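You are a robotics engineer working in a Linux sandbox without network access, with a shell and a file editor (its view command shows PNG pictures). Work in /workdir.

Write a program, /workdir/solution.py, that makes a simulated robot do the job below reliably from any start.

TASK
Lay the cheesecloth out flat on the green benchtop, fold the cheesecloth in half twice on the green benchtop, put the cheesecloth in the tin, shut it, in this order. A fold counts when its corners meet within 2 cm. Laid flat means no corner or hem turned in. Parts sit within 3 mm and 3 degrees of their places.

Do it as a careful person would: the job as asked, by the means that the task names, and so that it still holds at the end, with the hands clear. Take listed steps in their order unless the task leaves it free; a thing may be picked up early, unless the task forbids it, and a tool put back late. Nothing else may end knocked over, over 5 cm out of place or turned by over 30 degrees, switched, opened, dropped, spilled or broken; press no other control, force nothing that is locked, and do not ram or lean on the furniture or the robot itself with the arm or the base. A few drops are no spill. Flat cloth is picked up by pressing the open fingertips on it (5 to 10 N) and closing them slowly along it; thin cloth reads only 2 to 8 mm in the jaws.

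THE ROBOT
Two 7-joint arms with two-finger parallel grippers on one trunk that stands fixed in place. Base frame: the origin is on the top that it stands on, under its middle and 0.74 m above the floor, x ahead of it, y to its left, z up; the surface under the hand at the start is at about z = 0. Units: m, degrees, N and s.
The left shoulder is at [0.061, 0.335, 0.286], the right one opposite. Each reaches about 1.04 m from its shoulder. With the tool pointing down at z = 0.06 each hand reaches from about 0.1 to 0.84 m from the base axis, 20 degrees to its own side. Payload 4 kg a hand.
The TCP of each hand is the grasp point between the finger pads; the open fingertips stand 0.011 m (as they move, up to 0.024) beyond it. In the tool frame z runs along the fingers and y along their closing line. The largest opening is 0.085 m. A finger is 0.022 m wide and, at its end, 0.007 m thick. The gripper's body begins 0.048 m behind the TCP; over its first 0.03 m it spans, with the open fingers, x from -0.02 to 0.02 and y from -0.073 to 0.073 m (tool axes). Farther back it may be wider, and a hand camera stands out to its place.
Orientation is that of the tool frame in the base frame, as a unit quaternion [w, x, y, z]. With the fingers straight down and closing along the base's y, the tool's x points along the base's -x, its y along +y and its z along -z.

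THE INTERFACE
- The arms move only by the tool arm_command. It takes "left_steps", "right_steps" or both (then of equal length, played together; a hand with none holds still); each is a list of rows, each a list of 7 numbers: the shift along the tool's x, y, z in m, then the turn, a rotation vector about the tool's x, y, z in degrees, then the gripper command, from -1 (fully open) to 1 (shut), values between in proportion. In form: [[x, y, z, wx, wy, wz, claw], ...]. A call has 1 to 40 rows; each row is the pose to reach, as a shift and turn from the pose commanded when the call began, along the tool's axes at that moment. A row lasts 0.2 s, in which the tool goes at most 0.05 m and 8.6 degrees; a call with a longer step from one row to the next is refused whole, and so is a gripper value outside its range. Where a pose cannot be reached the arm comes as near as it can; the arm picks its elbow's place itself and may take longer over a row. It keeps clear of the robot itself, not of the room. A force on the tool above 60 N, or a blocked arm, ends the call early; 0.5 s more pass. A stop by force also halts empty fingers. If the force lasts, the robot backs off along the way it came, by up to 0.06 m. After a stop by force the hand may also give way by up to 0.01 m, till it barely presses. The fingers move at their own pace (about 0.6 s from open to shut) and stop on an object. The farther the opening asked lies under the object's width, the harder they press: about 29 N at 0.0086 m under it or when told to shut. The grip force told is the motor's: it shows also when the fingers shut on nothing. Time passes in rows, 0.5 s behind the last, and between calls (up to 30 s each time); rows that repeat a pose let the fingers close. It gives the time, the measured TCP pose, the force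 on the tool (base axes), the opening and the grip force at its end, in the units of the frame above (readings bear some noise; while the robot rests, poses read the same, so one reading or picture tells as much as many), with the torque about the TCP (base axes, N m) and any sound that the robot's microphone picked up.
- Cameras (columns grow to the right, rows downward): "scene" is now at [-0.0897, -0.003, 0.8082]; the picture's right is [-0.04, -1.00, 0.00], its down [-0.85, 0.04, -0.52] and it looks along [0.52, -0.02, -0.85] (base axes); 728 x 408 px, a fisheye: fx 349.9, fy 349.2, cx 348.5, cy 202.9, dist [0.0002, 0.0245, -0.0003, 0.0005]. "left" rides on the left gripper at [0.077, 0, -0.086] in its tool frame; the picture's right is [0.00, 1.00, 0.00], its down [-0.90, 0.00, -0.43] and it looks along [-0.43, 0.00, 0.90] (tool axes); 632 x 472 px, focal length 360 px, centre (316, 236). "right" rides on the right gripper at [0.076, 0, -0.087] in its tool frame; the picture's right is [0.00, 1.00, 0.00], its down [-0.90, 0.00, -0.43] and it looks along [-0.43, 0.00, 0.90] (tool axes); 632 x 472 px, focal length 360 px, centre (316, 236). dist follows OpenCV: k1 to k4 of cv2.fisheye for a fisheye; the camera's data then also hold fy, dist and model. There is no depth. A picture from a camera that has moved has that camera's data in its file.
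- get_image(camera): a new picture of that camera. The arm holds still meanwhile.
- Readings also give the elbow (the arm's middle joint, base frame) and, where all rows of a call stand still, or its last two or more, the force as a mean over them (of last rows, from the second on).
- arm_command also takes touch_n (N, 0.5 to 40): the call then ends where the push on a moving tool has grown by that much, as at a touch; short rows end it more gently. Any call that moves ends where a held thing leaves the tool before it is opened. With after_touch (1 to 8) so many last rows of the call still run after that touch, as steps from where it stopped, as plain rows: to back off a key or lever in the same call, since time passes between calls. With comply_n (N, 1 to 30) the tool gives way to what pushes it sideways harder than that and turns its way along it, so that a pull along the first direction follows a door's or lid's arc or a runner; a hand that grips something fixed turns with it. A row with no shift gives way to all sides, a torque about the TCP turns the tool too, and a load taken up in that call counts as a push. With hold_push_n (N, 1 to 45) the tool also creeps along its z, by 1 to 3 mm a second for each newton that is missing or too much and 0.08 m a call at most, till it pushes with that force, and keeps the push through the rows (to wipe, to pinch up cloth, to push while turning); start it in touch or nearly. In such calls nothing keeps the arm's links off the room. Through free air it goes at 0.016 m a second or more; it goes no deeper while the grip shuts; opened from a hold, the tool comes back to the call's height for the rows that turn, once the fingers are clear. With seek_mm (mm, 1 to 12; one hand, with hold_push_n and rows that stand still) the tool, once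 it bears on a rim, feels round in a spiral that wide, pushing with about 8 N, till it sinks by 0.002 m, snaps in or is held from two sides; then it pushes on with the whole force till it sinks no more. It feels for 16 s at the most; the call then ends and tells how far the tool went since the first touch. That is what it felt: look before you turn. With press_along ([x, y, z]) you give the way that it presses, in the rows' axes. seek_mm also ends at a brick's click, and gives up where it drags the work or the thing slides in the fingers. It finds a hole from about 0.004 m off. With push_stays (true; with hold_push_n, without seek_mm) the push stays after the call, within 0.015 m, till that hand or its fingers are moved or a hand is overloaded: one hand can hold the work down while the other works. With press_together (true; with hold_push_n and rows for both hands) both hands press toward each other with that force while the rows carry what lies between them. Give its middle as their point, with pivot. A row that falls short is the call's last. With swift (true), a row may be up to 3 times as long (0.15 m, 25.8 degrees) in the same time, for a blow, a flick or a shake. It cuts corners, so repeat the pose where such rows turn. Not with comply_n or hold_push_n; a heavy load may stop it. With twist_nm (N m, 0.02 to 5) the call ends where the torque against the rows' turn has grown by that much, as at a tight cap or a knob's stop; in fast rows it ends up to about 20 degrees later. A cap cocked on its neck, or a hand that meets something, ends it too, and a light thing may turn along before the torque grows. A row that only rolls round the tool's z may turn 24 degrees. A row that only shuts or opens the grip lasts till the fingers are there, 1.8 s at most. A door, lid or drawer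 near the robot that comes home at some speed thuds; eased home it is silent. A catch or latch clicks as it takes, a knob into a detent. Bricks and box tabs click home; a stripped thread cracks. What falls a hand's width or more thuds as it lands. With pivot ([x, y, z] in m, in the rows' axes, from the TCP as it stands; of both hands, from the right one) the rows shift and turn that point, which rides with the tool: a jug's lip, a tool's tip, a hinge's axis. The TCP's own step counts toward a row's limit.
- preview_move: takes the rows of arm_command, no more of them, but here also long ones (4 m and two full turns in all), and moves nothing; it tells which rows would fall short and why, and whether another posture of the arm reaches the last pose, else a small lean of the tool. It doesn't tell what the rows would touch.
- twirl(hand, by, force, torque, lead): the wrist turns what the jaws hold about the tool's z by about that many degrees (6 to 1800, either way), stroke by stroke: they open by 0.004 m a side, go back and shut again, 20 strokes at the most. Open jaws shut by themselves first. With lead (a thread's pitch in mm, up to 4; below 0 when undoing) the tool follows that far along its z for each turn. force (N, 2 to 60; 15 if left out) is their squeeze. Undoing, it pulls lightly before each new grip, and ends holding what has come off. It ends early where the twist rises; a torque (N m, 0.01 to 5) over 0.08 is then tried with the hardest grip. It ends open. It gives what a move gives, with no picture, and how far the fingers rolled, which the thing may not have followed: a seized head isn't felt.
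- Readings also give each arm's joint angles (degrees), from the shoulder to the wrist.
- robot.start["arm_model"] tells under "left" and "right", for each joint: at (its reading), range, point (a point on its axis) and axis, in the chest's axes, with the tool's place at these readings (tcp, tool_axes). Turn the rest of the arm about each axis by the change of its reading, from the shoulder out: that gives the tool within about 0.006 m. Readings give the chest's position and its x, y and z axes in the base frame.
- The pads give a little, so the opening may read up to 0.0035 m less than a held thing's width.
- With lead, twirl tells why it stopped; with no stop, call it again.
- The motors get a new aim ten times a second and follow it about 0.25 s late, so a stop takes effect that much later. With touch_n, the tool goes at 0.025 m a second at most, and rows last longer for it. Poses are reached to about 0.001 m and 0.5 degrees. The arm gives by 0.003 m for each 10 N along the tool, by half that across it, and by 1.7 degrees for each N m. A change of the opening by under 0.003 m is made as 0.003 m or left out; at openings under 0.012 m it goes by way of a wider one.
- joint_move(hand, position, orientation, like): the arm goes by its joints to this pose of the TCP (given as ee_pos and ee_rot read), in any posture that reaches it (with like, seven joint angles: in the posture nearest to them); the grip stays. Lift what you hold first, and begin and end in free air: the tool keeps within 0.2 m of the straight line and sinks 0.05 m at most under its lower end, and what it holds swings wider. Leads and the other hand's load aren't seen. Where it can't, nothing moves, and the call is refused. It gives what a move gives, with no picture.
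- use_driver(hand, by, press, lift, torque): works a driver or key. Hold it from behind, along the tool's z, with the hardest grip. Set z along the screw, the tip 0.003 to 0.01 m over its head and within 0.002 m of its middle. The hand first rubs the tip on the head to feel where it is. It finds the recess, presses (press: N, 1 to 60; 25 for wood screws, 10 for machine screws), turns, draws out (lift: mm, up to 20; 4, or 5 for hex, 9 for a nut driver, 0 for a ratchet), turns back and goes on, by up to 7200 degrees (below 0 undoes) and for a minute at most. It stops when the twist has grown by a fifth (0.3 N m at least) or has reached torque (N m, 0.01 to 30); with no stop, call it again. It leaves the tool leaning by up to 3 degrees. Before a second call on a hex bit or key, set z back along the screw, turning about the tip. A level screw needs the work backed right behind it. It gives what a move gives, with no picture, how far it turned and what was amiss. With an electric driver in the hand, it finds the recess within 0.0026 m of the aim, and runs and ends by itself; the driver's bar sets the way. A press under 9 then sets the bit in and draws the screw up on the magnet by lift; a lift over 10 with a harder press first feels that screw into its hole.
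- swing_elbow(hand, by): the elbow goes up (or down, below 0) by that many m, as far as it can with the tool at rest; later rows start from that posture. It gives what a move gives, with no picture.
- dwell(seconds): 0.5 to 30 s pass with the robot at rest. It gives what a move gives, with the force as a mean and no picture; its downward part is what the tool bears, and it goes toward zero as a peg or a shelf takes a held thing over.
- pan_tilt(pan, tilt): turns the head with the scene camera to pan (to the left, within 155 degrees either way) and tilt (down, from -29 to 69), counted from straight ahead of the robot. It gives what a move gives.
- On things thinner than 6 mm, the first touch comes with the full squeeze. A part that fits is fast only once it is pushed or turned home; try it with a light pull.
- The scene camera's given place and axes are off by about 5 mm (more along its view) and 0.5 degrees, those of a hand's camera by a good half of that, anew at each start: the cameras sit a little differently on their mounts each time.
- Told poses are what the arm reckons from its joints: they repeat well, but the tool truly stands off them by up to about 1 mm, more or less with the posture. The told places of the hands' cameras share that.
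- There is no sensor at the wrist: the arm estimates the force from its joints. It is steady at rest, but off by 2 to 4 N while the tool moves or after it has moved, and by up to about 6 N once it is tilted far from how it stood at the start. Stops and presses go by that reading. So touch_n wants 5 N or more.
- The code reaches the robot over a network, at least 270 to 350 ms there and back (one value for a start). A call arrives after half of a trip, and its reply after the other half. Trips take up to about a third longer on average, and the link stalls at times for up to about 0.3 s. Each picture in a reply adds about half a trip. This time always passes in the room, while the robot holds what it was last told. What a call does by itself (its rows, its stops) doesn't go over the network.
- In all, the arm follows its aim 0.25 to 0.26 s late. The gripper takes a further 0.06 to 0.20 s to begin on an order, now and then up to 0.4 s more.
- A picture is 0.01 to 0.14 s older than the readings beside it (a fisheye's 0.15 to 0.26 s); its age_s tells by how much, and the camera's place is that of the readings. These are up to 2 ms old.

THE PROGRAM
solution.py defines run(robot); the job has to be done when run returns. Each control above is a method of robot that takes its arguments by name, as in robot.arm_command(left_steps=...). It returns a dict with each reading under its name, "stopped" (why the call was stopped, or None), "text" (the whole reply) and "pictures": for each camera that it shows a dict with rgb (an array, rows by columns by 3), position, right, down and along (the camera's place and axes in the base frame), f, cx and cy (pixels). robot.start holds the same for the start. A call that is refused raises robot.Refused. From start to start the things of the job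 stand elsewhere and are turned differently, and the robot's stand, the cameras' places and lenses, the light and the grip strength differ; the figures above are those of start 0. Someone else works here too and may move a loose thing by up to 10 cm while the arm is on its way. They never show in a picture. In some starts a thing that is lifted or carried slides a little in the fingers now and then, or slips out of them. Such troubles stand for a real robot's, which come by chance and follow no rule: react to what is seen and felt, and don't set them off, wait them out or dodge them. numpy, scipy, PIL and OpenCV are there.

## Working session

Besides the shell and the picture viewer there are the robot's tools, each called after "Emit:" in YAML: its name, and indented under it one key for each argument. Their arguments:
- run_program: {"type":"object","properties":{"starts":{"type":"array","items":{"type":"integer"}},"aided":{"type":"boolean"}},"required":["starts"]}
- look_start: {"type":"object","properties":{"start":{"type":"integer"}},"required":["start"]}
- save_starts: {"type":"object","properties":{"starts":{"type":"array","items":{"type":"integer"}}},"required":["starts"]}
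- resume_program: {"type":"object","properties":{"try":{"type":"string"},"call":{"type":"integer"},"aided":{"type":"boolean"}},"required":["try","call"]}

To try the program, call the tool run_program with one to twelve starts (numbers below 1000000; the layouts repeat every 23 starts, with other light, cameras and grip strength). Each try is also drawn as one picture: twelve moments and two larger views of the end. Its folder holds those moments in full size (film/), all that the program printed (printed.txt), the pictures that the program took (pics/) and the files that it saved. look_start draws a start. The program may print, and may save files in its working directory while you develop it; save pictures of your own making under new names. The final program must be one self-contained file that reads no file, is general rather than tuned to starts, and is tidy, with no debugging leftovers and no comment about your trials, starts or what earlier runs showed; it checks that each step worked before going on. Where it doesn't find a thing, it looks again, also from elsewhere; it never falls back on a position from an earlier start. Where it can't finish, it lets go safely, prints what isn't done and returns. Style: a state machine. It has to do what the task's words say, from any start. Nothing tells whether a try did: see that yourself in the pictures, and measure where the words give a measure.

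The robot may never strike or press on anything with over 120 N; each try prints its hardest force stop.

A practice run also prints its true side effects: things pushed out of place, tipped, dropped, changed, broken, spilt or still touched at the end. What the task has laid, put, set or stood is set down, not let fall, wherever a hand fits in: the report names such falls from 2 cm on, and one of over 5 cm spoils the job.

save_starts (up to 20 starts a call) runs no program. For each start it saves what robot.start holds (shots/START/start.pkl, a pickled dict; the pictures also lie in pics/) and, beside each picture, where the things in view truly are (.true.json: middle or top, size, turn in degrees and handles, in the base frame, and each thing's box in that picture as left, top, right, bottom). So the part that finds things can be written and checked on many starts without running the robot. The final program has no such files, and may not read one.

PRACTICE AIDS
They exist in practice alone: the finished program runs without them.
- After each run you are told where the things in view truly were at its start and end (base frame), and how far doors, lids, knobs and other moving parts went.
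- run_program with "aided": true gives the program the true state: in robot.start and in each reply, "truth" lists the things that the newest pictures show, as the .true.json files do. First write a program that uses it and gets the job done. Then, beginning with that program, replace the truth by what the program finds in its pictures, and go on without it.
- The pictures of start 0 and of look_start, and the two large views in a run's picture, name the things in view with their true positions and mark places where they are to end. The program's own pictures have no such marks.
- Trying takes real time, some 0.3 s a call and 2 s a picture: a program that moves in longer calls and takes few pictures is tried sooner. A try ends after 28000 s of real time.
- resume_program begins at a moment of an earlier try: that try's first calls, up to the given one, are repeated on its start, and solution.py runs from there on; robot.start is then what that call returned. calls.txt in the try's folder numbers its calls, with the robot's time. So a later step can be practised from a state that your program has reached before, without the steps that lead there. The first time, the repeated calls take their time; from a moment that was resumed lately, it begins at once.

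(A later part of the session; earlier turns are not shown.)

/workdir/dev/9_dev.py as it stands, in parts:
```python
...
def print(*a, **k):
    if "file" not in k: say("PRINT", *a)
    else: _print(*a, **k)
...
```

```bash
cd /workdir; python3 dev/st.py 087,096 2>&1 | cut -c1-160 | head -70; grep -h NOTE runs/102_*/log.txt | cut -c1-200; grep -B8 -m1 "NOTE pat" runs/096_start333/log.txt | cut -c1-200; grep -h "hold_push_n" runs/09[0-9]_*/log.txt runs/10*/log.txt | sed -E 's/.*\} //; s/ ?\(.[lr].*//' | sed -E 's/[0-9]+/N/g' | sort | uniq -c
```

```text
rt1 left lean [-2.0, -2.0] ops ['0.0', '0.0665', '0.0651', '0.0651', '0.0851', '0.0851']
   before    (   0   0  1) (  -1   4  2) (  -9   4  8) (   0   5 22) K21/10
   HELD      (   0   0 19) (   0   3 16) (   0   4 22) (   7  10 64) K49/13
t13 right lean [5.0, 9.0] ops ['0.0639', '0.0656', '0.0656', '0.0656', '0.0852', '0.0852']
   before    (   0   0  1) (  10   3  1) (   3   3  2) (   0   0 14) K16/11
   HELD      (   0   0 17) (   0   2 13) (   0   4 21) (   0   0 39) K26/5
t14 left lean [-13.0, -9.0] ops ['0.0264', '0.0168', '0.0', '0.0301', '0.0301', '0.0851']
   before    (   0   0  1) (   0   1  2) (   1  -1 10) (   2 -14 12) K18/15
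t14 left lean [-17.0, -11.0] ops ['0.0', '0.0669', '0.0659', '0.0659', '0.0851', '0.0851']
   before    (   0   0  1) (   0   0  4) (   0   0  6) (  -6 -10 14) K18/13
   HELD      (   0   0 12) (   6  -1 19) (   6  -1 21) (   6 -36 35) K43/37
t15 left lean [-2.0, 2.0] ops ['0.0', '0.0672', '0.0659', '0.0659', '0.0853', '0.0853']
   before    (   0   0  1) (  -1  -4  1) (  -1  -6  2) (  73  19  3) K79/79
   HELD      (   0   0 20) (  -4 -90  7) (   0  -4 32) (  33  -2  6) K95/95
t16 left lean [-2.0, -2.0] ops ['0.0', '0.0673', '0.0655', '0.0655', '0.0851', '0.0851']
   before    (   0   0  1) (  -6  -7  2) (  -8  -5  6) (   4  -5  7) K13/13
   HELD      (   0   0 15) (   0  -2 16) (   0   0 36) (   6 -13 50) K38/15
t17 left lean [-12.0, -9.0] ops ['0.0', '0.0672', '0.0664', '0.0664', '0.0852', '0.0852']
   before    (   0   0  1) (  -5   3  2) ( -11  -4 11) (  -1 -12 14) K19/15
   HELD      (   0   0  5) (  12   0 16) (  16  -9 23) (  24 -21 40) K48/32
t17 left lean [-2.0, 2.0] ops ['0.066', '0.066', '0.0848', '0.0848', '0.0848', '0.0848']
   before    (   0   0  2) ( -11  -6  4) (  -7  -4  5) (  -3  -3 13) K13/12
   HELD      (   0   0 18) (  -1  -5 34) (  -2 -11 26) (   2   6 46) K28/19
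t18 left lean [-2.0, -2.0] ops ['0.0', '0.066', '0.0651', '0.0651', '0.0852', '0.0852']
   before    (   0   0  1) (  -1   2  2) (  -3  -1  4) (  -1  11 10) K14/13
   HELD      (   0   0 14) (   0   2 20) (   0  -1 21) (   0  11 34) K23/12
t19 left lean [-2.0, -2.0] ops ['0.0655', '0.0655', '0.0851', '0.0851', '0.0851', '0.0851']
   before    (   0   0  1) (   2   0  3) (   3  17  6) (  -6   0  6) K19/19
   HELD      (   0   0 14) (   0  -4 22) (  -8  20 55) (   0  -6 37) K46/28
t20 left lean [-2.0, -2.0] ops ['0.0', '0.0667', '0.066', '0.066', '0.0849', '0.0849']
   before    (   0   0  1) (   3  -1  3) (  -7   2  6) (  84  28  8) K95/95
   HELD      (   0   0 17) (   0  -2 21) (   0   2 31) ( 150   5  5) K152/150
t21 left lean [-2.0, -2.0] ops ['0.0', '0.0672', '0.0664', '0.0664', '0.0851', '0.0851']
   before    (   0   0  1) (   8  13  1) (   3   6  4) (   4  -6  6) K21/20
   HELD      (   0   0 17) ( -41-102  6) (   0   0 26) (  -1  -1 33) K111/110
t22 left lean [-2.0, -2.0] ops ['0.0', '0.0668', '0.0665', '0.0665', '0.0851', '0.0851']
   before    (   0   0  1) (   3   4  2) (  -3  -4  4) (   2  -8 22) K24/13
   HELD      (   0   0 16) (   0   4 18) (  -1  -4 19) (   1 -14 66) K52/20
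324 left lean [-2.0, -2.0] ops ['0.0048', '0.0048', '0.0048', '0.0048', '0.0648', '0.0644']
   before    (   0   0  1) ( -10 -12  1) ( -16  -7  2) (  -8 -12  8) K18/18
326 left lean [-2.0, -2.0] ops ['0.0048', '0.0048', '0.0048', '0.0048', '0.0657', '0.0648']
   before    (   0   0  6) (   0   0  8) (  -4  -6 12) (   1  -5 15) K10/7
330 left lean [-3.0, 0.0] ops ['0.0038', '0.0038', '0.0038', '0.0038', '0.0651', '0.0644']
   before    (   0   0  1) (   0   0  6) ( -12  -6 11) (  -2  -3 18) K17/13
332 left lean [-4.0, -5.0] ops ['0.0307', '0.0165', '0.0', '0.0', '0.0299', '0.0299']
   before    (   0   0  1) (   3  12  9) (  -8   3 15) (   3   8 18) K19/15
332 left lean [-4.0, -4.0] ops ['0.0041', '0.0041', '0.0041', '0.0041', '0.0647', '0.0641']
   before    (   0   0  1) (   8 -12 11) (  -7  -1 20) (  -2  -6 23) K22/19
333 left lean [-2.0, -2.0] ops ['0.004', '0.004', '0.004', '0.004', '0.0655', '0.0649']
   before    (   0   0  1) (  -2   2  3) ( -12   4 11) (   2  11 20) K22/16
335 right lean [-2.0, 2.0] ops ['0.0083', '0.0083', '0.0083', '0.0083', '0.064', '0.064']
   before    (   0   0  1) (   7  10  1) (  -4   4  2) (   0   0 10) K15/13
  NOTE folded 15 K32/24 (-4 -11 26) (-1 -4 1) (-4 9 1) (11 7 8)
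  NOTE Grip(bite=0.028, margin=0.008, tilt=7, rock=16, push=10) 0.5
  NOTE pinched 22 K24/21 (-8 -2 20) (0 -8 1) (-4 5 1) (11 4 8)
  NOTE high op4.0 24 K23/20 (-7 -1 20) (0 -8 1) (-4 4 1) (11 5 8)
  NOTE released 26 K21/20 (-8 0 13) (0 -8 1) (-3 4 1) (11 4 9)
  NOTE slid [0.001, -0.002] 6 K18/18 (-7 2 9) (0 -10 1) (-4 4 1) (10 3 8)
  NOTE Grip(bite=0.022, margin=0.008, tilt=9, rock=14, push=10) 0.3
  NOTE pinched 43 K20/20 (-9 3 8) (1 -10 1) (-2 3 1) (10 3 9)
  NOTE high op8.4 45 K20/20 (-10 2 7) (3 -10 1) (-3 3 1) (9 4 9)
  NOTE released 47 K21/21 (-11 2 8) (4 -10 1) (-2 3 1) (9 4 8)
  NOTE slid [0.001, -0.003] 14 K21/21 (-11 2 8) (3 -10 1) (-2 3 1) (9 4 8)
  NOTE Grip(bite=0.036, margin=0.008, tilt=6, rock=16, push=10) 0.7
  NOTE pinched 65 K21/21 (-11 2 7) (4 -9 1) (-2 3 1) (9 3 10)
  NOTE high op3.6 67 K22/22 (-12 3 7) (4 -9 1) (-2 3 1) (9 3 9)
  NOTE released 69 K22/22 (-12 3 8) (3 -8 1) (-1 4 1) (9 1 10)
  NOTE slid [0.001, -0.001] 7 K21/21 (-11 3 8) (3 -9 1) (-1 4 1) (9 1 10)
    #92 t=258.0 rows=8   ('l', [0.196, -0.133, 0.153], [0.0, 2.0, -2.0], 0.0848, [91, 27, 18]) ('r', [0.404, -0.491, 0.244], [-0.0, -2.0, 0.0], 0.0853, [-24, 14, 1])
    #93 t=259.3 rows=2   ('l', [0.196, -0.133, 0.11], [2.0, 3.0, -1.0], 0.0848, [90, 31, 17]) ('r', [0.405, -0.49, 0.244], [0.0, -2.0, -0.0], 0.0853, [-24, 14, 1])
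    #94 get_image {'camera': 'left'}
  GAP 94 D15 K22/16
    #95 t=262.3 rows=4   ('l', [0.269, -0.137, 0.154], [-0.0, 1.0, -2.0], 0.0141, [73, 35, 12]) ('r', [0.405, -0.491, 0.244], [0.0, -2.0, -0.0], 0.0853, [-24, 14, 1])
    #96 t=263.6 rows=2   ('l', [0.269, -0.136, 0.088], [0.0, 2.0, -2.0], 0.0141, [72, 41, 11]) ('r', [0.404, -0.491, 0.244], [1.0, -1.0, -0.0], 0.0853, [-24, 14, 1])
    #97 t=265.7 rows=6   ('l', [0.268, -0.137, 0.03], [1.0, 1.0, -1.0], 0.0141, [73, 46, 11])
    #98 t=267.1 rows=3   ('l', [0.27, -0.137, 0.054], [1.0, 1.0, -2.0], 0.0141, [72, 44, 11])
  NOTE pat K22/16 K20/15 K22/16
   1540 
      3 stopped in row N (left hand): the force on the tool passed its limit a
      2 stopped in row N (left hand): the held thing left the tool; the comma
      1 stopped in row N (right hand): the held thing left the tool; the comm
```

```bash
cd /workdir; grep -E "STATE (spread|iron|unfold|fold)|SHAPE|TRUE|PRINT" runs/101_start366/log.txt | sed -E 's/corners \[\[.*//' | cut -c1-260 | head -80; cat dev/spr.py | head -30
```

```text
PRINT make_room: the knob is not between the fingers
  SHAPE area 0.0461 whole True sides [0.1841, 0.2457, 0.1828, 0.2128] blunt [0.033, 0.001, 0.005, 0.015] wavy 0.0568 creases 4683 
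  TRUE {"own_corners": [[0.299, -0.095, 0.001], [0.303, 0.026, 0.001], [0.276, 0.082, 0.001], [0.544, -0.052, 0.002]], "lies_open": 0.36, "top_z": 0.056}
STATE spread t=98.7 real=117
PRINT spread: the fingers closed on nothing
  SHAPE area 0.0458 whole True sides [0.2043, 0.2401, 0.1853, 0.2466] blunt [0.073, 0.002, 0.005, 0.014] wavy 0.0672 creases 4379 
  TRUE {"own_corners": [[0.297, -0.085, 0.001], [0.314, 0.013, 0.001], [0.276, 0.083, 0.001], [0.547, -0.051, 0.001]], "lies_open": 0.36, "top_z": 0.055}
STATE spread t=130.8 real=178
  SHAPE area 0.0538 whole True sides [0.2146, 0.0992, 0.3399, 0.3938] blunt [0.025, 0.001, 0.007, 0.037] wavy 0.0149 creases 4036 
  TRUE {"own_corners": [[0.462, -0.22, 0.003], [0.379, -0.113, 0.001], [0.621, 0.098, 0.001], [0.401, -0.105, 0.001]], "lies_open": 0.43, "top_z": 0.049}
STATE spread t=184.6 real=337
  SHAPE area 0.0784 whole True sides [0.3852, 0.1824, 0.3601, 0.352] blunt [0.003, 0.116, 0.006, 0.031] wavy 0.0818 creases 4844 
  TRUE {"own_corners": [[0.616, -0.237, 0.015], [0.607, 0.083, 0.018], [0.299, -0.006, 0.001], [0.474, -0.226, 0.003]], "lies_open": 0.63, "top_z": 0.026}
STATE spread t=238.0 real=479
  SHAPE area 0.1251 whole True sides [0.35, 0.3574, 0.3527, 0.3558] blunt [0.002, 0.002, 0.0, 0.017] wavy 0.0120 creases 2 
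  TRUE {"own_corners": [[0.234, -0.24, 0.001], [0.254, 0.093, 0.001], [0.583, 0.114, 0.013], [0.577, -0.243, 0.012]], "lies_open": 0.96, "top_z": 0.014}
STATE iron t=282.4 real=600
  SHAPE area 0.1264 whole True sides [0.353, 0.3575, 0.3554, 0.3601] blunt [0.002, 0.002, 0.001, 0.016] wavy 0.0104 creases 0 
  TRUE {"own_corners": [[0.219, -0.226, 0.001], [0.235, 0.113, 0.001], [0.57, 0.127, 0.012], [0.565, -0.23, 0.012]], "lies_open": 0.97, "top_z": 0.014}
STATE iron t=304.2 real=644
  SHAPE area 0.1263 whole True sides [0.3531, 0.358, 0.3556, 0.3597] blunt [0.003, 0.002, 0.001, 0.015] wavy 0.0105 creases 0 
  TRUE {"own_corners": [[0.206, -0.213, 0.001], [0.223, 0.126, 0.001], [0.557, 0.14, 0.012], [0.552, -0.217, 0.012]], "lies_open": 0.99, "top_z": 0.014}
STATE spread t=323.9 real=679
  SHAPE area 0.1182 whole True sides [0.3403, 0.3526, 0.334, 0.3622] blunt [0.003, 0.003, 0.002, 0.002] wavy 0.0092 creases 14 
  TRUE {"own_corners": [[0.581, -0.227, 0.011], [0.606, 0.117, 0.013], [0.289, 0.153, 0.001], [0.263, -0.203, 0.001]], "lies_open": 0.92, "top_z": 0.013}
STATE spread t=373.9 real=818
  SHAPE area 0.1244 whole True sides [0.3522, 0.3505, 0.3494, 0.3598] blunt [0.003, 0.013, 0.002, 0.017] wavy 0.0124 creases 9 
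  TRUE {"own_corners": [[0.25, -0.239, 0.001], [0.271, 0.1, 0.001], [0.606, 0.11, 0.005], [0.587, -0.229, 0.016]], "lies_open": 0.97, "top_z": 0.016}
STATE iron t=416.8 real=940
  SHAPE area 0.1257 whole True sides [0.36, 0.3564, 0.3549, 0.3497] blunt [0.012, 0.002, 0.006, 0.003] wavy 0.0090 creases 0 
  TRUE {"own_corners": [[0.268, -0.253, 0.001], [0.278, 0.09, 0.001], [0.62, 0.099, 0.007], [0.612, -0.249, 0.014]], "lies_open": 0.97, "top_z": 0.015}
STATE iron t=458.6 real=1014
  SHAPE area 0.1256 whole True sides [0.3594, 0.3566, 0.3557, 0.3488] blunt [0.014, 0.002, 0.006, 0.003] wavy 0.0094 creases 0 
  TRUE {"own_corners": [[0.234, -0.222, 0.001], [0.25, 0.121, 0.001], [0.589, 0.127, 0.007], [0.579, -0.221, 0.014]], "lies_open": 0.98, "top_z": 0.015}
STATE spread t=480.5 real=1054
  SHAPE area 0.1189 whole True sides [0.3377, 0.3519, 0.3306, 0.3598] blunt [0.002, 0.001, 0.007, 0.001] wavy 0.0049 creases 0 
  TRUE {"own_corners": [[0.582, -0.226, 0.011], [0.584, 0.112, 0.019], [0.279, 0.145, 0.001], [0.265, -0.211, 0.001]], "lies_open": 0.93, "top_z": 0.019}
STATE spread t=524.8 real=1184
  SHAPE area 0.1239 whole True sides [0.3518, 0.3525, 0.3415, 0.3597] blunt [0.001, 0.015, 0.004, 0.014] wavy 0.0118 creases 7 
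  TRUE {"own_corners": [[0.255, -0.235, 0.001], [0.275, 0.105, 0.001], [0.608, 0.112, 0.005], [0.59, -0.226, 0.017]], "lies_open": 0.97, "top_z": 0.017}
STATE iron t=567.5 real=1324
  SHAPE area 0.1253 whole True sides [0.3624, 0.3524, 0.3536, 0.3501] blunt [0.015, 0.001, 0.006, 0.003] wavy 0.0100 creases 12 
  TRUE {"own_corners": [[0.259, -0.236, 0.001], [0.273, 0.106, 0.001], [0.613, 0.111, 0.007], [0.601, -0.234, 0.014]], "lies_open": 0.97, "top_z": 0.015}
STATE iron t=609.5 real=1402
  SHAPE area 0.1253 whole True sides [0.3611, 0.3543, 0.3543, 0.3488] blunt [0.013, 0.002, 0.006, 0.004] wavy 0.0091 creases 0 
  TRUE {"own_corners": [[0.253, -0.23, 0.001], [0.267, 0.113, 0.001], [0.607, 0.116, 0.007], [0.595, -0.229, 0.014]], "lies_open": 0.97, "top_z": 0.015}
STATE spread t=629.7 real=1439
PRINT spread: the load slipped out of the fingers
  SHAPE area 0.1197 whole True sides [0.3594, 0.3543, 0.3553, 0.3461] blunt [0.072, 0.002, 0.006, 0.002] wavy 0.0511 creases 579 
  TRUE {"own_corners": [[0.239, -0.226, 0.001], [0.254, 0.046, 0.012], [0.526, 0.178, 0.003], [0.576, -0.166, 0.014]], "lies_open": 0.93, "top_z": 0.024}
STATE spread t=666.9 real=1522
PRINT spread: the load slipped out of the fingers
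  SHAPE area 0.0837 whole True sides [0.2827, 0.2608, 0.3344, 0.4066] blunt [0.011, 0.004, 0.003, 0.122] wavy 0.0677 creases 4696 
  TRUE {"own_corners": [[0.395, -0.269, 0.001], [0.347, -0.011, 0.013], [0.637, 0.053, 0.003], [0.614, -0.148, 0.001]], "lies_open": 0.66, "top_z": 0.05}
STATE spread t=697.2 real=1563
PRINT Stopped, as enough. Not done: lay the cloth flat, fold it once, fold it again, put it in the tin, shut the tin.
import sys, glob, re, json, numpy as np
np_=np
for d in sorted(glob.glob('/workdir/runs/%s_*'%sys.argv[1]), key=lambda s:int(s.split('start')[-1])):
    L=open(d+'/log.txt').read().split('\n'); true=None; n=0
    for i,l in enumerate(L):
        if l.startswith('  TRUE'): true=json.loads(l[7:]); n+=1
        if l.startswith('STATE spread'):
            j=i+1; pin=None; held=None; op=None; span=None; nxt=None; msg=''
            while j<len(L) and not L[j].startswith('  TRUE') and not L[j].startswith('END'):
                m=L[j]
                if m.startswith('  PINCH'): pin=eval(m[8:])
                if 'hold_push' in m and 'rows=5' in m: op=re.findall(r'\], ([\d.]+)\)',L[j+1])
                if "'touch_n': 6" in m:
                    p=[eval(x) for x in re.findall(r"'[lr]', (\[[^\]]*\])",m)]; span=(np.linalg.norm(np.subtract(*p)),'stopped' in m)
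                if m.startswith('  HELD'): held=json.loads(m[7:]); hp=[eval(x) for x in re.findall(r"'[lr]', (\[[^\]]*\])",L[j-1])]
                if m.startswith('PRINT'): msg=m[13:45]
                j+=1
            if j<len(L) and L[j].startswith('  TRUE'): nxt=json.loads(L[j][7:])
            if not pin: continue
            c=np.array(true['own_corners'])[:,:2]; s=''
            for k,p in enumerate(pin):
                dist=np.linalg.norm(c-p[1],axis=1); near=[f'{q}@{dist[q]*1000:.0f}' for q in np.argsort(dist) if dist[q]<0.075]
                h=''
                if held:
                    dd=np.linalg.norm(np.array(held['own_corners'])[:,:2]-hp[k][:2],axis=1); h=','.join(f'{q}@{dd[q]*1000:.0f}' for q in np.argsort(dd) if dd[q]<0.075)
                s+=f" | {p[0][0]}{'T' if p[-1] else ' '} {','.join(near):16s} o={op[k] if op else '-':6s} held {h:16s}"
            print(f"{d.split('start')[-1]:>3}:{n:02d} {true['lies_open']:.2f}->{nxt['lies_open'] if nxt else 0:.2f}{s} {'%.3f%s'%(span[0],'*' if span[1] else ' ') if span else ''} {msg}")
```

```bash
cd /workdir; cat > dev/tk.py <<'EOF'
import glob,re,json,sys,numpy as np,collections
rows=[]
for run in sys.argv[1].split(','):
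  for d in sorted(glob.glob('/workdir/runs/%s_start*'%run), key=lambda s:int(s.split('start')[-1])):
    try: L=open(d+'/log.txt').read().split('\n')
    except: continue
    place=None; st=None; prev=None; out=[]; pin=None
    for i,l in enumerate(L):
        if 'PLACE' in l and 'run_up' in l:
            m=re.search(r'centre=array\(\[(.*?)\]\), yaw=(.*?), run_up=([\d.]+)',l); place=(np.array([float(x) for x in m.group(1).split(',')]),float(m.group(2)),float(m.group(3)))
        if l.startswith('STATE') and l.split()[1]!='inspect': st=l.split()[1]
        if l.startswith('PRINT'): st='x'
        if l.startswith('  PINCH'): pin=eval(l[8:])
        if l.startswith('  SHAPE') and 'sides' in l:
            area=float(l.split()[2]); sd=eval(re.search(r'sides (\[.*?\])',l).group(1)); bl=eval(re.search(r'blunt (\[.*?\])',l).group(1)); c=np.array(eval(re.search(r'corners (\[\[.*\]\])',l).group(1)))
            nxt=next((x.split()[1] for x in L[i:] if x.startswith('STATE') and x.split()[1] not in('inspect','check_flat')),'-')
            if place and st=='spread' and area>0.108 and len(pin)==2:
                u=np.array([np.cos(np.radians(place[1])),np.sin(np.radians(place[1]))]); o=np.argsort(c@u)
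                lg=[sd[k] for k in range(4) if abs((c[(k+1)%4]-c[k])@u)>0.25]
                inw=np.mean([np.cos(np.radians(p[2]-place[1])) for p in pin])
                rows.append((d.split('/')[-1],place[2],prev,inw,[int(1000*bl[k]) for k in o],[int(1000*x) for x in lg],nxt))
            prev=area
for r in rows: print('%-14s run_up %.2f prev %.3f inw %5.2f near %3d %3d far %3d %3d len %s -> %s'%(r[0],r[1],r[2],r[3],*r[4],r[5],r[6]))
EOF
python3 dev/tk.py 087,088,096,101 | sort -k3,3 -k5,5 | cut -c1-130
```

```text
087_start13    run_up 0.37 prev 0.045 inw  0.30 near   9   3 far   5  35 len [331, 355] -> spread
087_start13    run_up 0.37 prev 0.066 inw  0.77 near   4   4 far   2   4 len [353, 356] -> fold_once
096_start335   run_up 0.37 prev 0.067 inw  0.72 near   3   2 far   6   5 len [354, 354] -> fold_once
096_start335   run_up 0.37 prev 0.102 inw  0.15 near  10   1 far   4   1 len [353, 330] -> spread
096_start335   run_up 0.37 prev 0.121 inw  0.19 near   1   7 far   2   4 len [350, 350] -> fold_once
087_start13    run_up 0.37 prev 0.122 inw  0.40 near  17   4 far   4   5 len [352, 357] -> iron
087_start13    run_up 0.37 prev 0.125 inw -0.01 near  18   4 far   3   9 len [339, 357] -> iron
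096_start330   run_up 0.40 prev 0.035 inw  0.02 near   3  23 far   5   5 len [325, 354] -> spread
096_start332   run_up 0.40 prev 0.035 inw -0.31 near   1   4 far   1  17 len [350, 334] -> spread
101_start353   run_up 0.40 prev 0.036 inw  0.69 near   2   3 far   2  10 len [287, 344] -> spread
088_start29    run_up 0.40 prev 0.037 inw  0.86 near   1  27 far   4   7 len [295, 359] -> spread
096_start332   run_up 0.40 prev 0.041 inw  0.84 near  22   4 far   4  41 len [355, 347] -> spread
096_start325   run_up 0.40 prev 0.042 inw -0.14 near  11   2 far  10  15 len [352, 346] -> iron
088_start29    run_up 0.40 prev 0.062 inw  0.81 near   4   5 far  27   4 len [359, 333] -> spread
101_start358   run_up 0.40 prev 0.064 inw  0.70 near   6   4 far   3   4 len [352, 355] -> fold_once
096_start329   run_up 0.40 prev 0.066 inw  0.52 near   4  19 far   1   1 len [355, 357] -> spread
088_start36    run_up 0.40 prev 0.068 inw  0.80 near   4   4 far   3   4 len [356, 356] -> fold_once
101_start348   run_up 0.40 prev 0.077 inw  0.38 near   1   2 far   2   4 len [345, 349] -> fold_once
096_start330   run_up 0.40 prev 0.079 inw  1.00 near   4   1 far   3   2 len [352, 353] -> fold_once
096_start325   run_up 0.40 prev 0.083 inw  0.85 near  12   2 far   2  13 len [352, 341] -> iron
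101_start348   run_up 0.40 prev 0.083 inw  0.98 near   3   2 far   3   3 len [351, 343] -> fold_once
096_start324   run_up 0.40 prev 0.092 inw  1.00 near   6   1 far   2   3 len [349, 349] -> fold_once
101_start347   run_up 0.40 prev 0.093 inw  0.91 near  15   1 far   3   1 len [349, 353] -> iron
096_start324   run_up 0.40 prev 0.096 inw  0.89 near  31   2 far   2   5 len [349, 356] -> iron
096_start324   run_up 0.40 prev 0.098 inw  0.90 near   4   1 far   0   2 len [348, 353] -> fold_once
096_start332   run_up 0.40 prev 0.100 inw  1.00 near   1   1 far   3   6 len [347, 350] -> fold_once
096_start325   run_up 0.40 prev 0.101 inw  0.96 near   4   4 far   3   7 len [351, 353] -> fold_once
101_start355   run_up 0.40 prev 0.104 inw  0.98 near   6   4 far   3   4 len [351, 352] -> fold_once
101_start358   run_up 0.40 prev 0.105 inw  0.92 near   2   7 far   2   6 len [353, 354] -> fold_once
101_start353   run_up 0.40 prev 0.108 inw  0.96 near   2   3 far   2   3 len [355, 354] -> fold_once
096_start330   run_up 0.40 prev 0.110 inw -0.99 near   3   1 far   6   1 len [344, 358] -> fold_once
096_start332   run_up 0.40 prev 0.110 inw  0.98 near   3   2 far   6   2 len [334, 315] -> spread
088_start29    run_up 0.40 prev 0.113 inw  0.01 near  11   8 far   5   1 len [355, 354] -> fold_once
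096_start332   run_up 0.40 prev 0.117 inw  1.00 near   2   2 far   1   5 len [311, 297] -> spread
088_start29    run_up 0.40 prev 0.123 inw  1.00 near  42   4 far   3   6 len [358, 360] -> iron
096_start324   run_up 0.40 prev 0.124 inw -1.00 near   9   2 far   2   3 len [351, 352] -> fold_once
096_start324   run_up 0.40 prev 0.124 inw -1.00 near  31   3 far   3   5 len [350, 357] -> iron
096_start329   run_up 0.40 prev 0.124 inw -1.00 near  16   3 far   6   5 len [354, 355] -> spread
096_start329   run_up 0.40 prev 0.124 inw -1.00 near  17   3 far   1   4 len [349, 354] -> spread
096_start329   run_up 0.40 prev 0.124 inw -1.00 near  17   3 far   8   4 len [350, 355] -> -
096_start325   run_up 0.40 prev 0.127 inw  0.78 near   3   4 far  10   3 len [356, 336] -> spread
087_start18    run_up 0.43 prev 0.031 inw  0.30 near   3   0 far   1   1 len [358, 353] -> spread
088_start23    run_up 0.43 prev 0.032 inw -0.06 near   5   1 far   6   3 len [349, 350] -> fold_once
096_start322   run_up 0.43 prev 0.032 inw -0.06 near   1   7 far   4   7 len [343, 350] -> fold_once
101_start354   run_up 0.43 prev 0.032 inw  0.69 near   2   2 far   4  15 len [270, 359] -> spread
087_start1     run_up 0.43 prev 0.035 inw  0.91 near   2   3 far   1   5 len [289, 333] -> spread
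088_start24    run_up 0.43 prev 0.035 inw -0.11 near   5   1 far   6   4 len [346, 351] -> fold_once
087_start1     run_up 0.43 prev 0.042 inw  0.38 near   5   6 far   5  20 len [351, 353] -> spread
087_start21    run_up 0.43 prev 0.043 inw -0.93 near   4   4 far   4   8 len [356, 350] -> fold_once
087_start15    run_up 0.43 prev 0.047 inw  0.84 near  13   1 far   7  33 len [317, 311] -> spread
087_start16    run_up 0.43 prev 0.047 inw  0.97 near   1   2 far   1   1 len [352, 350] -> fold_once
087_start12    run_up 0.43 prev 0.052 inw -0.85 near   2   4 far   4  16 len [355, 347] -> iron
101_start345   run_up 0.43 prev 0.055 inw -0.74 near   1   5 far   3   4 len [349, 348] -> fold_once
096_start327   run_up 0.43 prev 0.058 inw  0.74 near  15   2 far   2   8 len [327, 320] -> spread
088_start34    run_up 0.43 prev 0.060 inw  0.96 near   2   1 far   2   4 len [352, 338] -> fold_once
087_start19    run_up 0.43 prev 0.061 inw -0.79 near   5   3 far   4  10 len [353, 342] -> spread
096_start327   run_up 0.43 prev 0.061 inw  0.92 near   5  22 far   0   4 len [351, 354] -> iron
087_start21    run_up 0.43 prev 0.062 inw  0.56 near   4  14 far   4   3 len [348, 348] -> iron
087_start20    run_up 0.43 prev 0.064 inw  0.01 near   3   7 far   4   3 len [350, 350] -> -
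088_start27    run_up 0.43 prev 0.064 inw  0.23 near   1  10 far   1   8 len [352, 340] -> spread
096_start322   run_up 0.43 prev 0.067 inw  0.99 near   6   0 far   2   1 len [347, 354] -> fold_once
096_start336   run_up 0.43 prev 0.067 inw  0.42 near   1   8 far   6   4 len [358, 354] -> spread
087_start17    run_up 0.43 prev 0.069 inw  0.94 near   0   2 far   4  10 len [320, 351] -> spread
096_start336   run_up 0.43 prev 0.069 inw  0.78 near   2  15 far   7   2 len [300, 351] -> spread
088_start24    run_up 0.43 prev 0.072 inw  0.68 near   2   2 far   1   2 len [349, 355] -> fold_once
096_start328   run_up 0.43 prev 0.072 inw  0.46 near   1   3 far   0   2 len [349, 348] -> spread
096_start336   run_up 0.43 prev 0.072 inw  1.00 near   2   1 far   2  12 len [353, 351] -> iron
096_start322   run_up 0.43 prev 0.074 inw  0.37 near   4   3 far   4   1 len [334, 356] -> spread
101_start366   run_up 0.43 prev 0.078 inw  0.94 near   2  17 far   2   0 len [350, 352] -> iron
087_start19    run_up 0.43 prev 0.079 inw  0.83 near   4   1 far   3   2 len [349, 354] -> fold_once
087_start14    run_up 0.43 prev 0.086 inw  0.10 near   6   5 far   2   3 len [353, 347] -> fold_once
087_start16    run_up 0.43 prev 0.086 inw  0.88 near   1   1 far   2   5 len [351, 349] -> -
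087_start18    run_up 0.43 prev 0.086 inw -0.26 near   6  12 far   4   5 len [353, 352] -> fold_once
087_start15    run_up 0.43 prev 0.090 inw  0.43 near   2   1 far   0   3 len [345, 352] -> fold_once
088_start45    run_up 0.43 prev 0.091 inw  0.99 near   3   2 far   2   1 len [355, 349] -> fold_once
087_start22    run_up 0.43 prev 0.093 inw  0.53 near  13   7 far   2  17 len [350, 352] -> iron
101_start349   run_up 0.43 prev 0.093 inw  0.99 near   1  13 far   2   1 len [345, 346] -> iron
087_start12    run_up 0.43 prev 0.094 inw  0.89 near   5   4 far   1  55 len [341, 349] -> spread
088_start44    run_up 0.43 prev 0.095 inw  0.94 near   4   2 far   3   1 len [349, 348] -> fold_once
096_start327   run_up 0.43 prev 0.095 inw  0.95 near   2   3 far   3   3 len [345, 350] -> fold_once
087_start14    run_up 0.43 prev 0.096 inw  0.98 near   2   1 far   0   2 len [349, 347] -> fold_once
087_start19    run_up 0.43 prev 0.096 inw  0.99 near   3   5 far   3   2 len [354, 343] -> fold_once
088_start39    run_up 0.43 prev 0.096 inw  1.00 near   1   2 far   1   1 len [352, 348] -> fold_once
096_start336   run_up 0.43 prev 0.098 inw  1.00 near   4   4 far   2   2 len [351, 347] -> fold_once
101_start364   run_up 0.43 prev 0.098 inw  0.99 near   3   4 far   2   1 len [355, 352] -> fold_once
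088_start37    run_up 0.43 prev 0.099 inw -0.03 near   3   8 far   3  26 len [354, 357] -> iron
087_start16    run_up 0.43 prev 0.100 inw  0.99 near   4   0 far   1   2 len [353, 347] -> fold_once
087_start20    run_up 0.43 prev 0.101 inw  0.97 near   2   4 far   1   1 len [348, 350] -> fold_once
087_start22    run_up 0.43 prev 0.102 inw  0.95 near   5   2 far   1   1 len [351, 354] -> fold_once
088_start34    run_up 0.43 prev 0.103 inw  0.98 near   6   1 far   1   8 len [350, 341] -> fold_once
087_start21    run_up 0.43 prev 0.104 inw  0.98 near   3   2 far   2   5 len [351, 352] -> fold_once
096_start322   run_up 0.43 prev 0.104 inw  0.97 near   6   2 far   4   1 len [345, 352] -> fold_once
096_start333   run_up 0.43 prev 0.104 inw  0.98 near   0   5 far   1   2 len [353, 350] -> fold_once
101_start346   run_up 0.43 prev 0.104 inw  0.11 near   3  13 far   2   3 len [353, 351] -> spread
101_start357   run_up 0.43 prev 0.104 inw  1.00 near   4   4 far   3   1 len [349, 348] -> fold_once
088_start44    run_up 0.43 prev 0.105 inw  0.99 near   4   2 far   2   4 len [353, 347] -> spread
096_start326   run_up 0.43 prev 0.105 inw  0.99 near  13   1 far   4   2 len [353, 344] -> spread
096_start328   run_up 0.43 prev 0.106 inw  0.22 near   2   4 far   3   1 len [354, 350] -> spread
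096_start328   run_up 0.43 prev 0.106 inw  0.99 near   4  23 far   2   3 len [353, 345] -> iron
087_start17    run_up 0.43 prev 0.107 inw  1.00 near   3   4 far   3   2 len [353, 354] -> fold_once
088_start295   run_up 0.43 prev 0.107 inw  0.08 near   4  14 far   5   1 len [355, 354] -> iron
088_start43    run_up 0.43 prev 0.107 inw  0.46 near   2  12 far   3   7 len [359, 302] -> spread
096_start326   run_up 0.43 prev 0.109 inw  0.73 near   3   2 far   1  26 len [355, 353] -> iron
096_start336   run_up 0.43 prev 0.109 inw  0.96 near   2   3 far   1   3 len [356, 347] -> fold_once
087_start1     run_up 0.43 prev 0.110 inw  0.98 near   4   2 far   3   2 len [356, 354] -> fold_once
087_start15    run_up 0.43 prev 0.110 inw  0.90 near  39   5 far   2   6 len [344, 352] -> spread
101_start354   run_up 0.43 prev 0.112 inw  0.96 near  12   5 far   1   2 len [352, 355] -> iron
101_start346   run_up 0.43 prev 0.113 inw  0.97 near   3   6 far   0   3 len [353, 354] -> fold_once
088_start27    run_up 0.43 prev 0.114 inw  0.97 near   4   3 far   2   0 len [351, 356] -> fold_once
096_start336   run_up 0.43 prev 0.115 inw  0.26 near   1   1 far   2   3 len [356, 348] -> fold_once
096_start327   run_up 0.43 prev 0.116 inw -0.99 near   1  16 far  10   3 len [350, 354] -> iron
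096_start328   run_up 0.43 prev 0.116 inw  0.99 near  16   2 far   2   2 len [342, 343] -> iron
101_start354   run_up 0.43 prev 0.116 inw  0.08 near   2  14 far   1   2 len [352, 349] -> iron
101_start366   run_up 0.43 prev 0.118 inw  1.00 near   3  17 far   2  13 len [352, 349] -> iron
087_start12    run_up 0.43 prev 0.119 inw  0.10 near  16   2 far   1   0 len [341, 346] -> iron
087_start17    run_up 0.43 prev 0.119 inw  1.00 near  11   4 far   4   5 len [342, 357] -> fold_once
101_start366   run_up 0.43 prev 0.119 inw  1.00 near   1  14 far   4  15 len [351, 341] -> iron
087_start15    run_up 0.43 prev 0.120 inw  0.52 near   5   4 far   1  28 len [314, 350] -> -
087_start18    run_up 0.43 prev 0.120 inw  1.00 near   4   2 far   0   2 len [355, 356] -> fold_once
096_start328   run_up 0.43 prev 0.120 inw  0.99 near   4   8 far   1   4 len [351, 352] -> fold_once
087_start22    run_up 0.43 prev 0.121 inw -1.00 near  22   7 far   1   5 len [349, 354] -> iron
087_start1     run_up 0.43 prev 0.123 inw  0.99 near  30   2 far   1   1 len [353, 350] -> iron
087_start19    run_up 0.43 prev 0.123 inw  0.99 near   4   9 far   2   3 len [354, 352] -> fold_once
096_start327   run_up 0.43 prev 0.123 inw  1.00 near   3   8 far   1   7 len [348, 356] -> fold_once
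096_start328   run_up 0.43 prev 0.123 inw  0.91 near   2   1 far   1  11 len [336, 329] -> spread
088_start43    run_up 0.43 prev 0.124 inw  0.25 near   1   1 far   1   3 len [358, 357] -> iron
096_start328   run_up 0.43 prev 0.124 inw  0.08 near   5   1 far   4   9 len [354, 351] -> fold_once
088_start37    run_up 0.43 prev 0.125 inw  0.97 near   1  29 far   3   2 len [356, 358] -> iron
096_start327   run_up 0.43 prev 0.125 inw  0.70 near   3   2 far   3  20 len [347, 357] -> spread
087_start1     run_up 0.43 prev 0.126 inw  0.09 near  25   0 far   3   4 len [358, 351] -> iron
096_start326   run_up 0.43 prev 0.126 inw  1.00 near  30   1 far   4   1 len [358, 354] -> iron
096_start327   run_up 0.43 prev 0.126 inw -0.87 near   2   3 far   4   2 len [342, 357] -> spread
101_start366   run_up 0.43 prev 0.126 inw  0.76 near   2   1 far   1   7 len [337, 330] -> spread
101_start366   run_up 0.43 prev 0.126 inw  0.99 near   3   2 far   3   2 len [340, 334] -> spread
```

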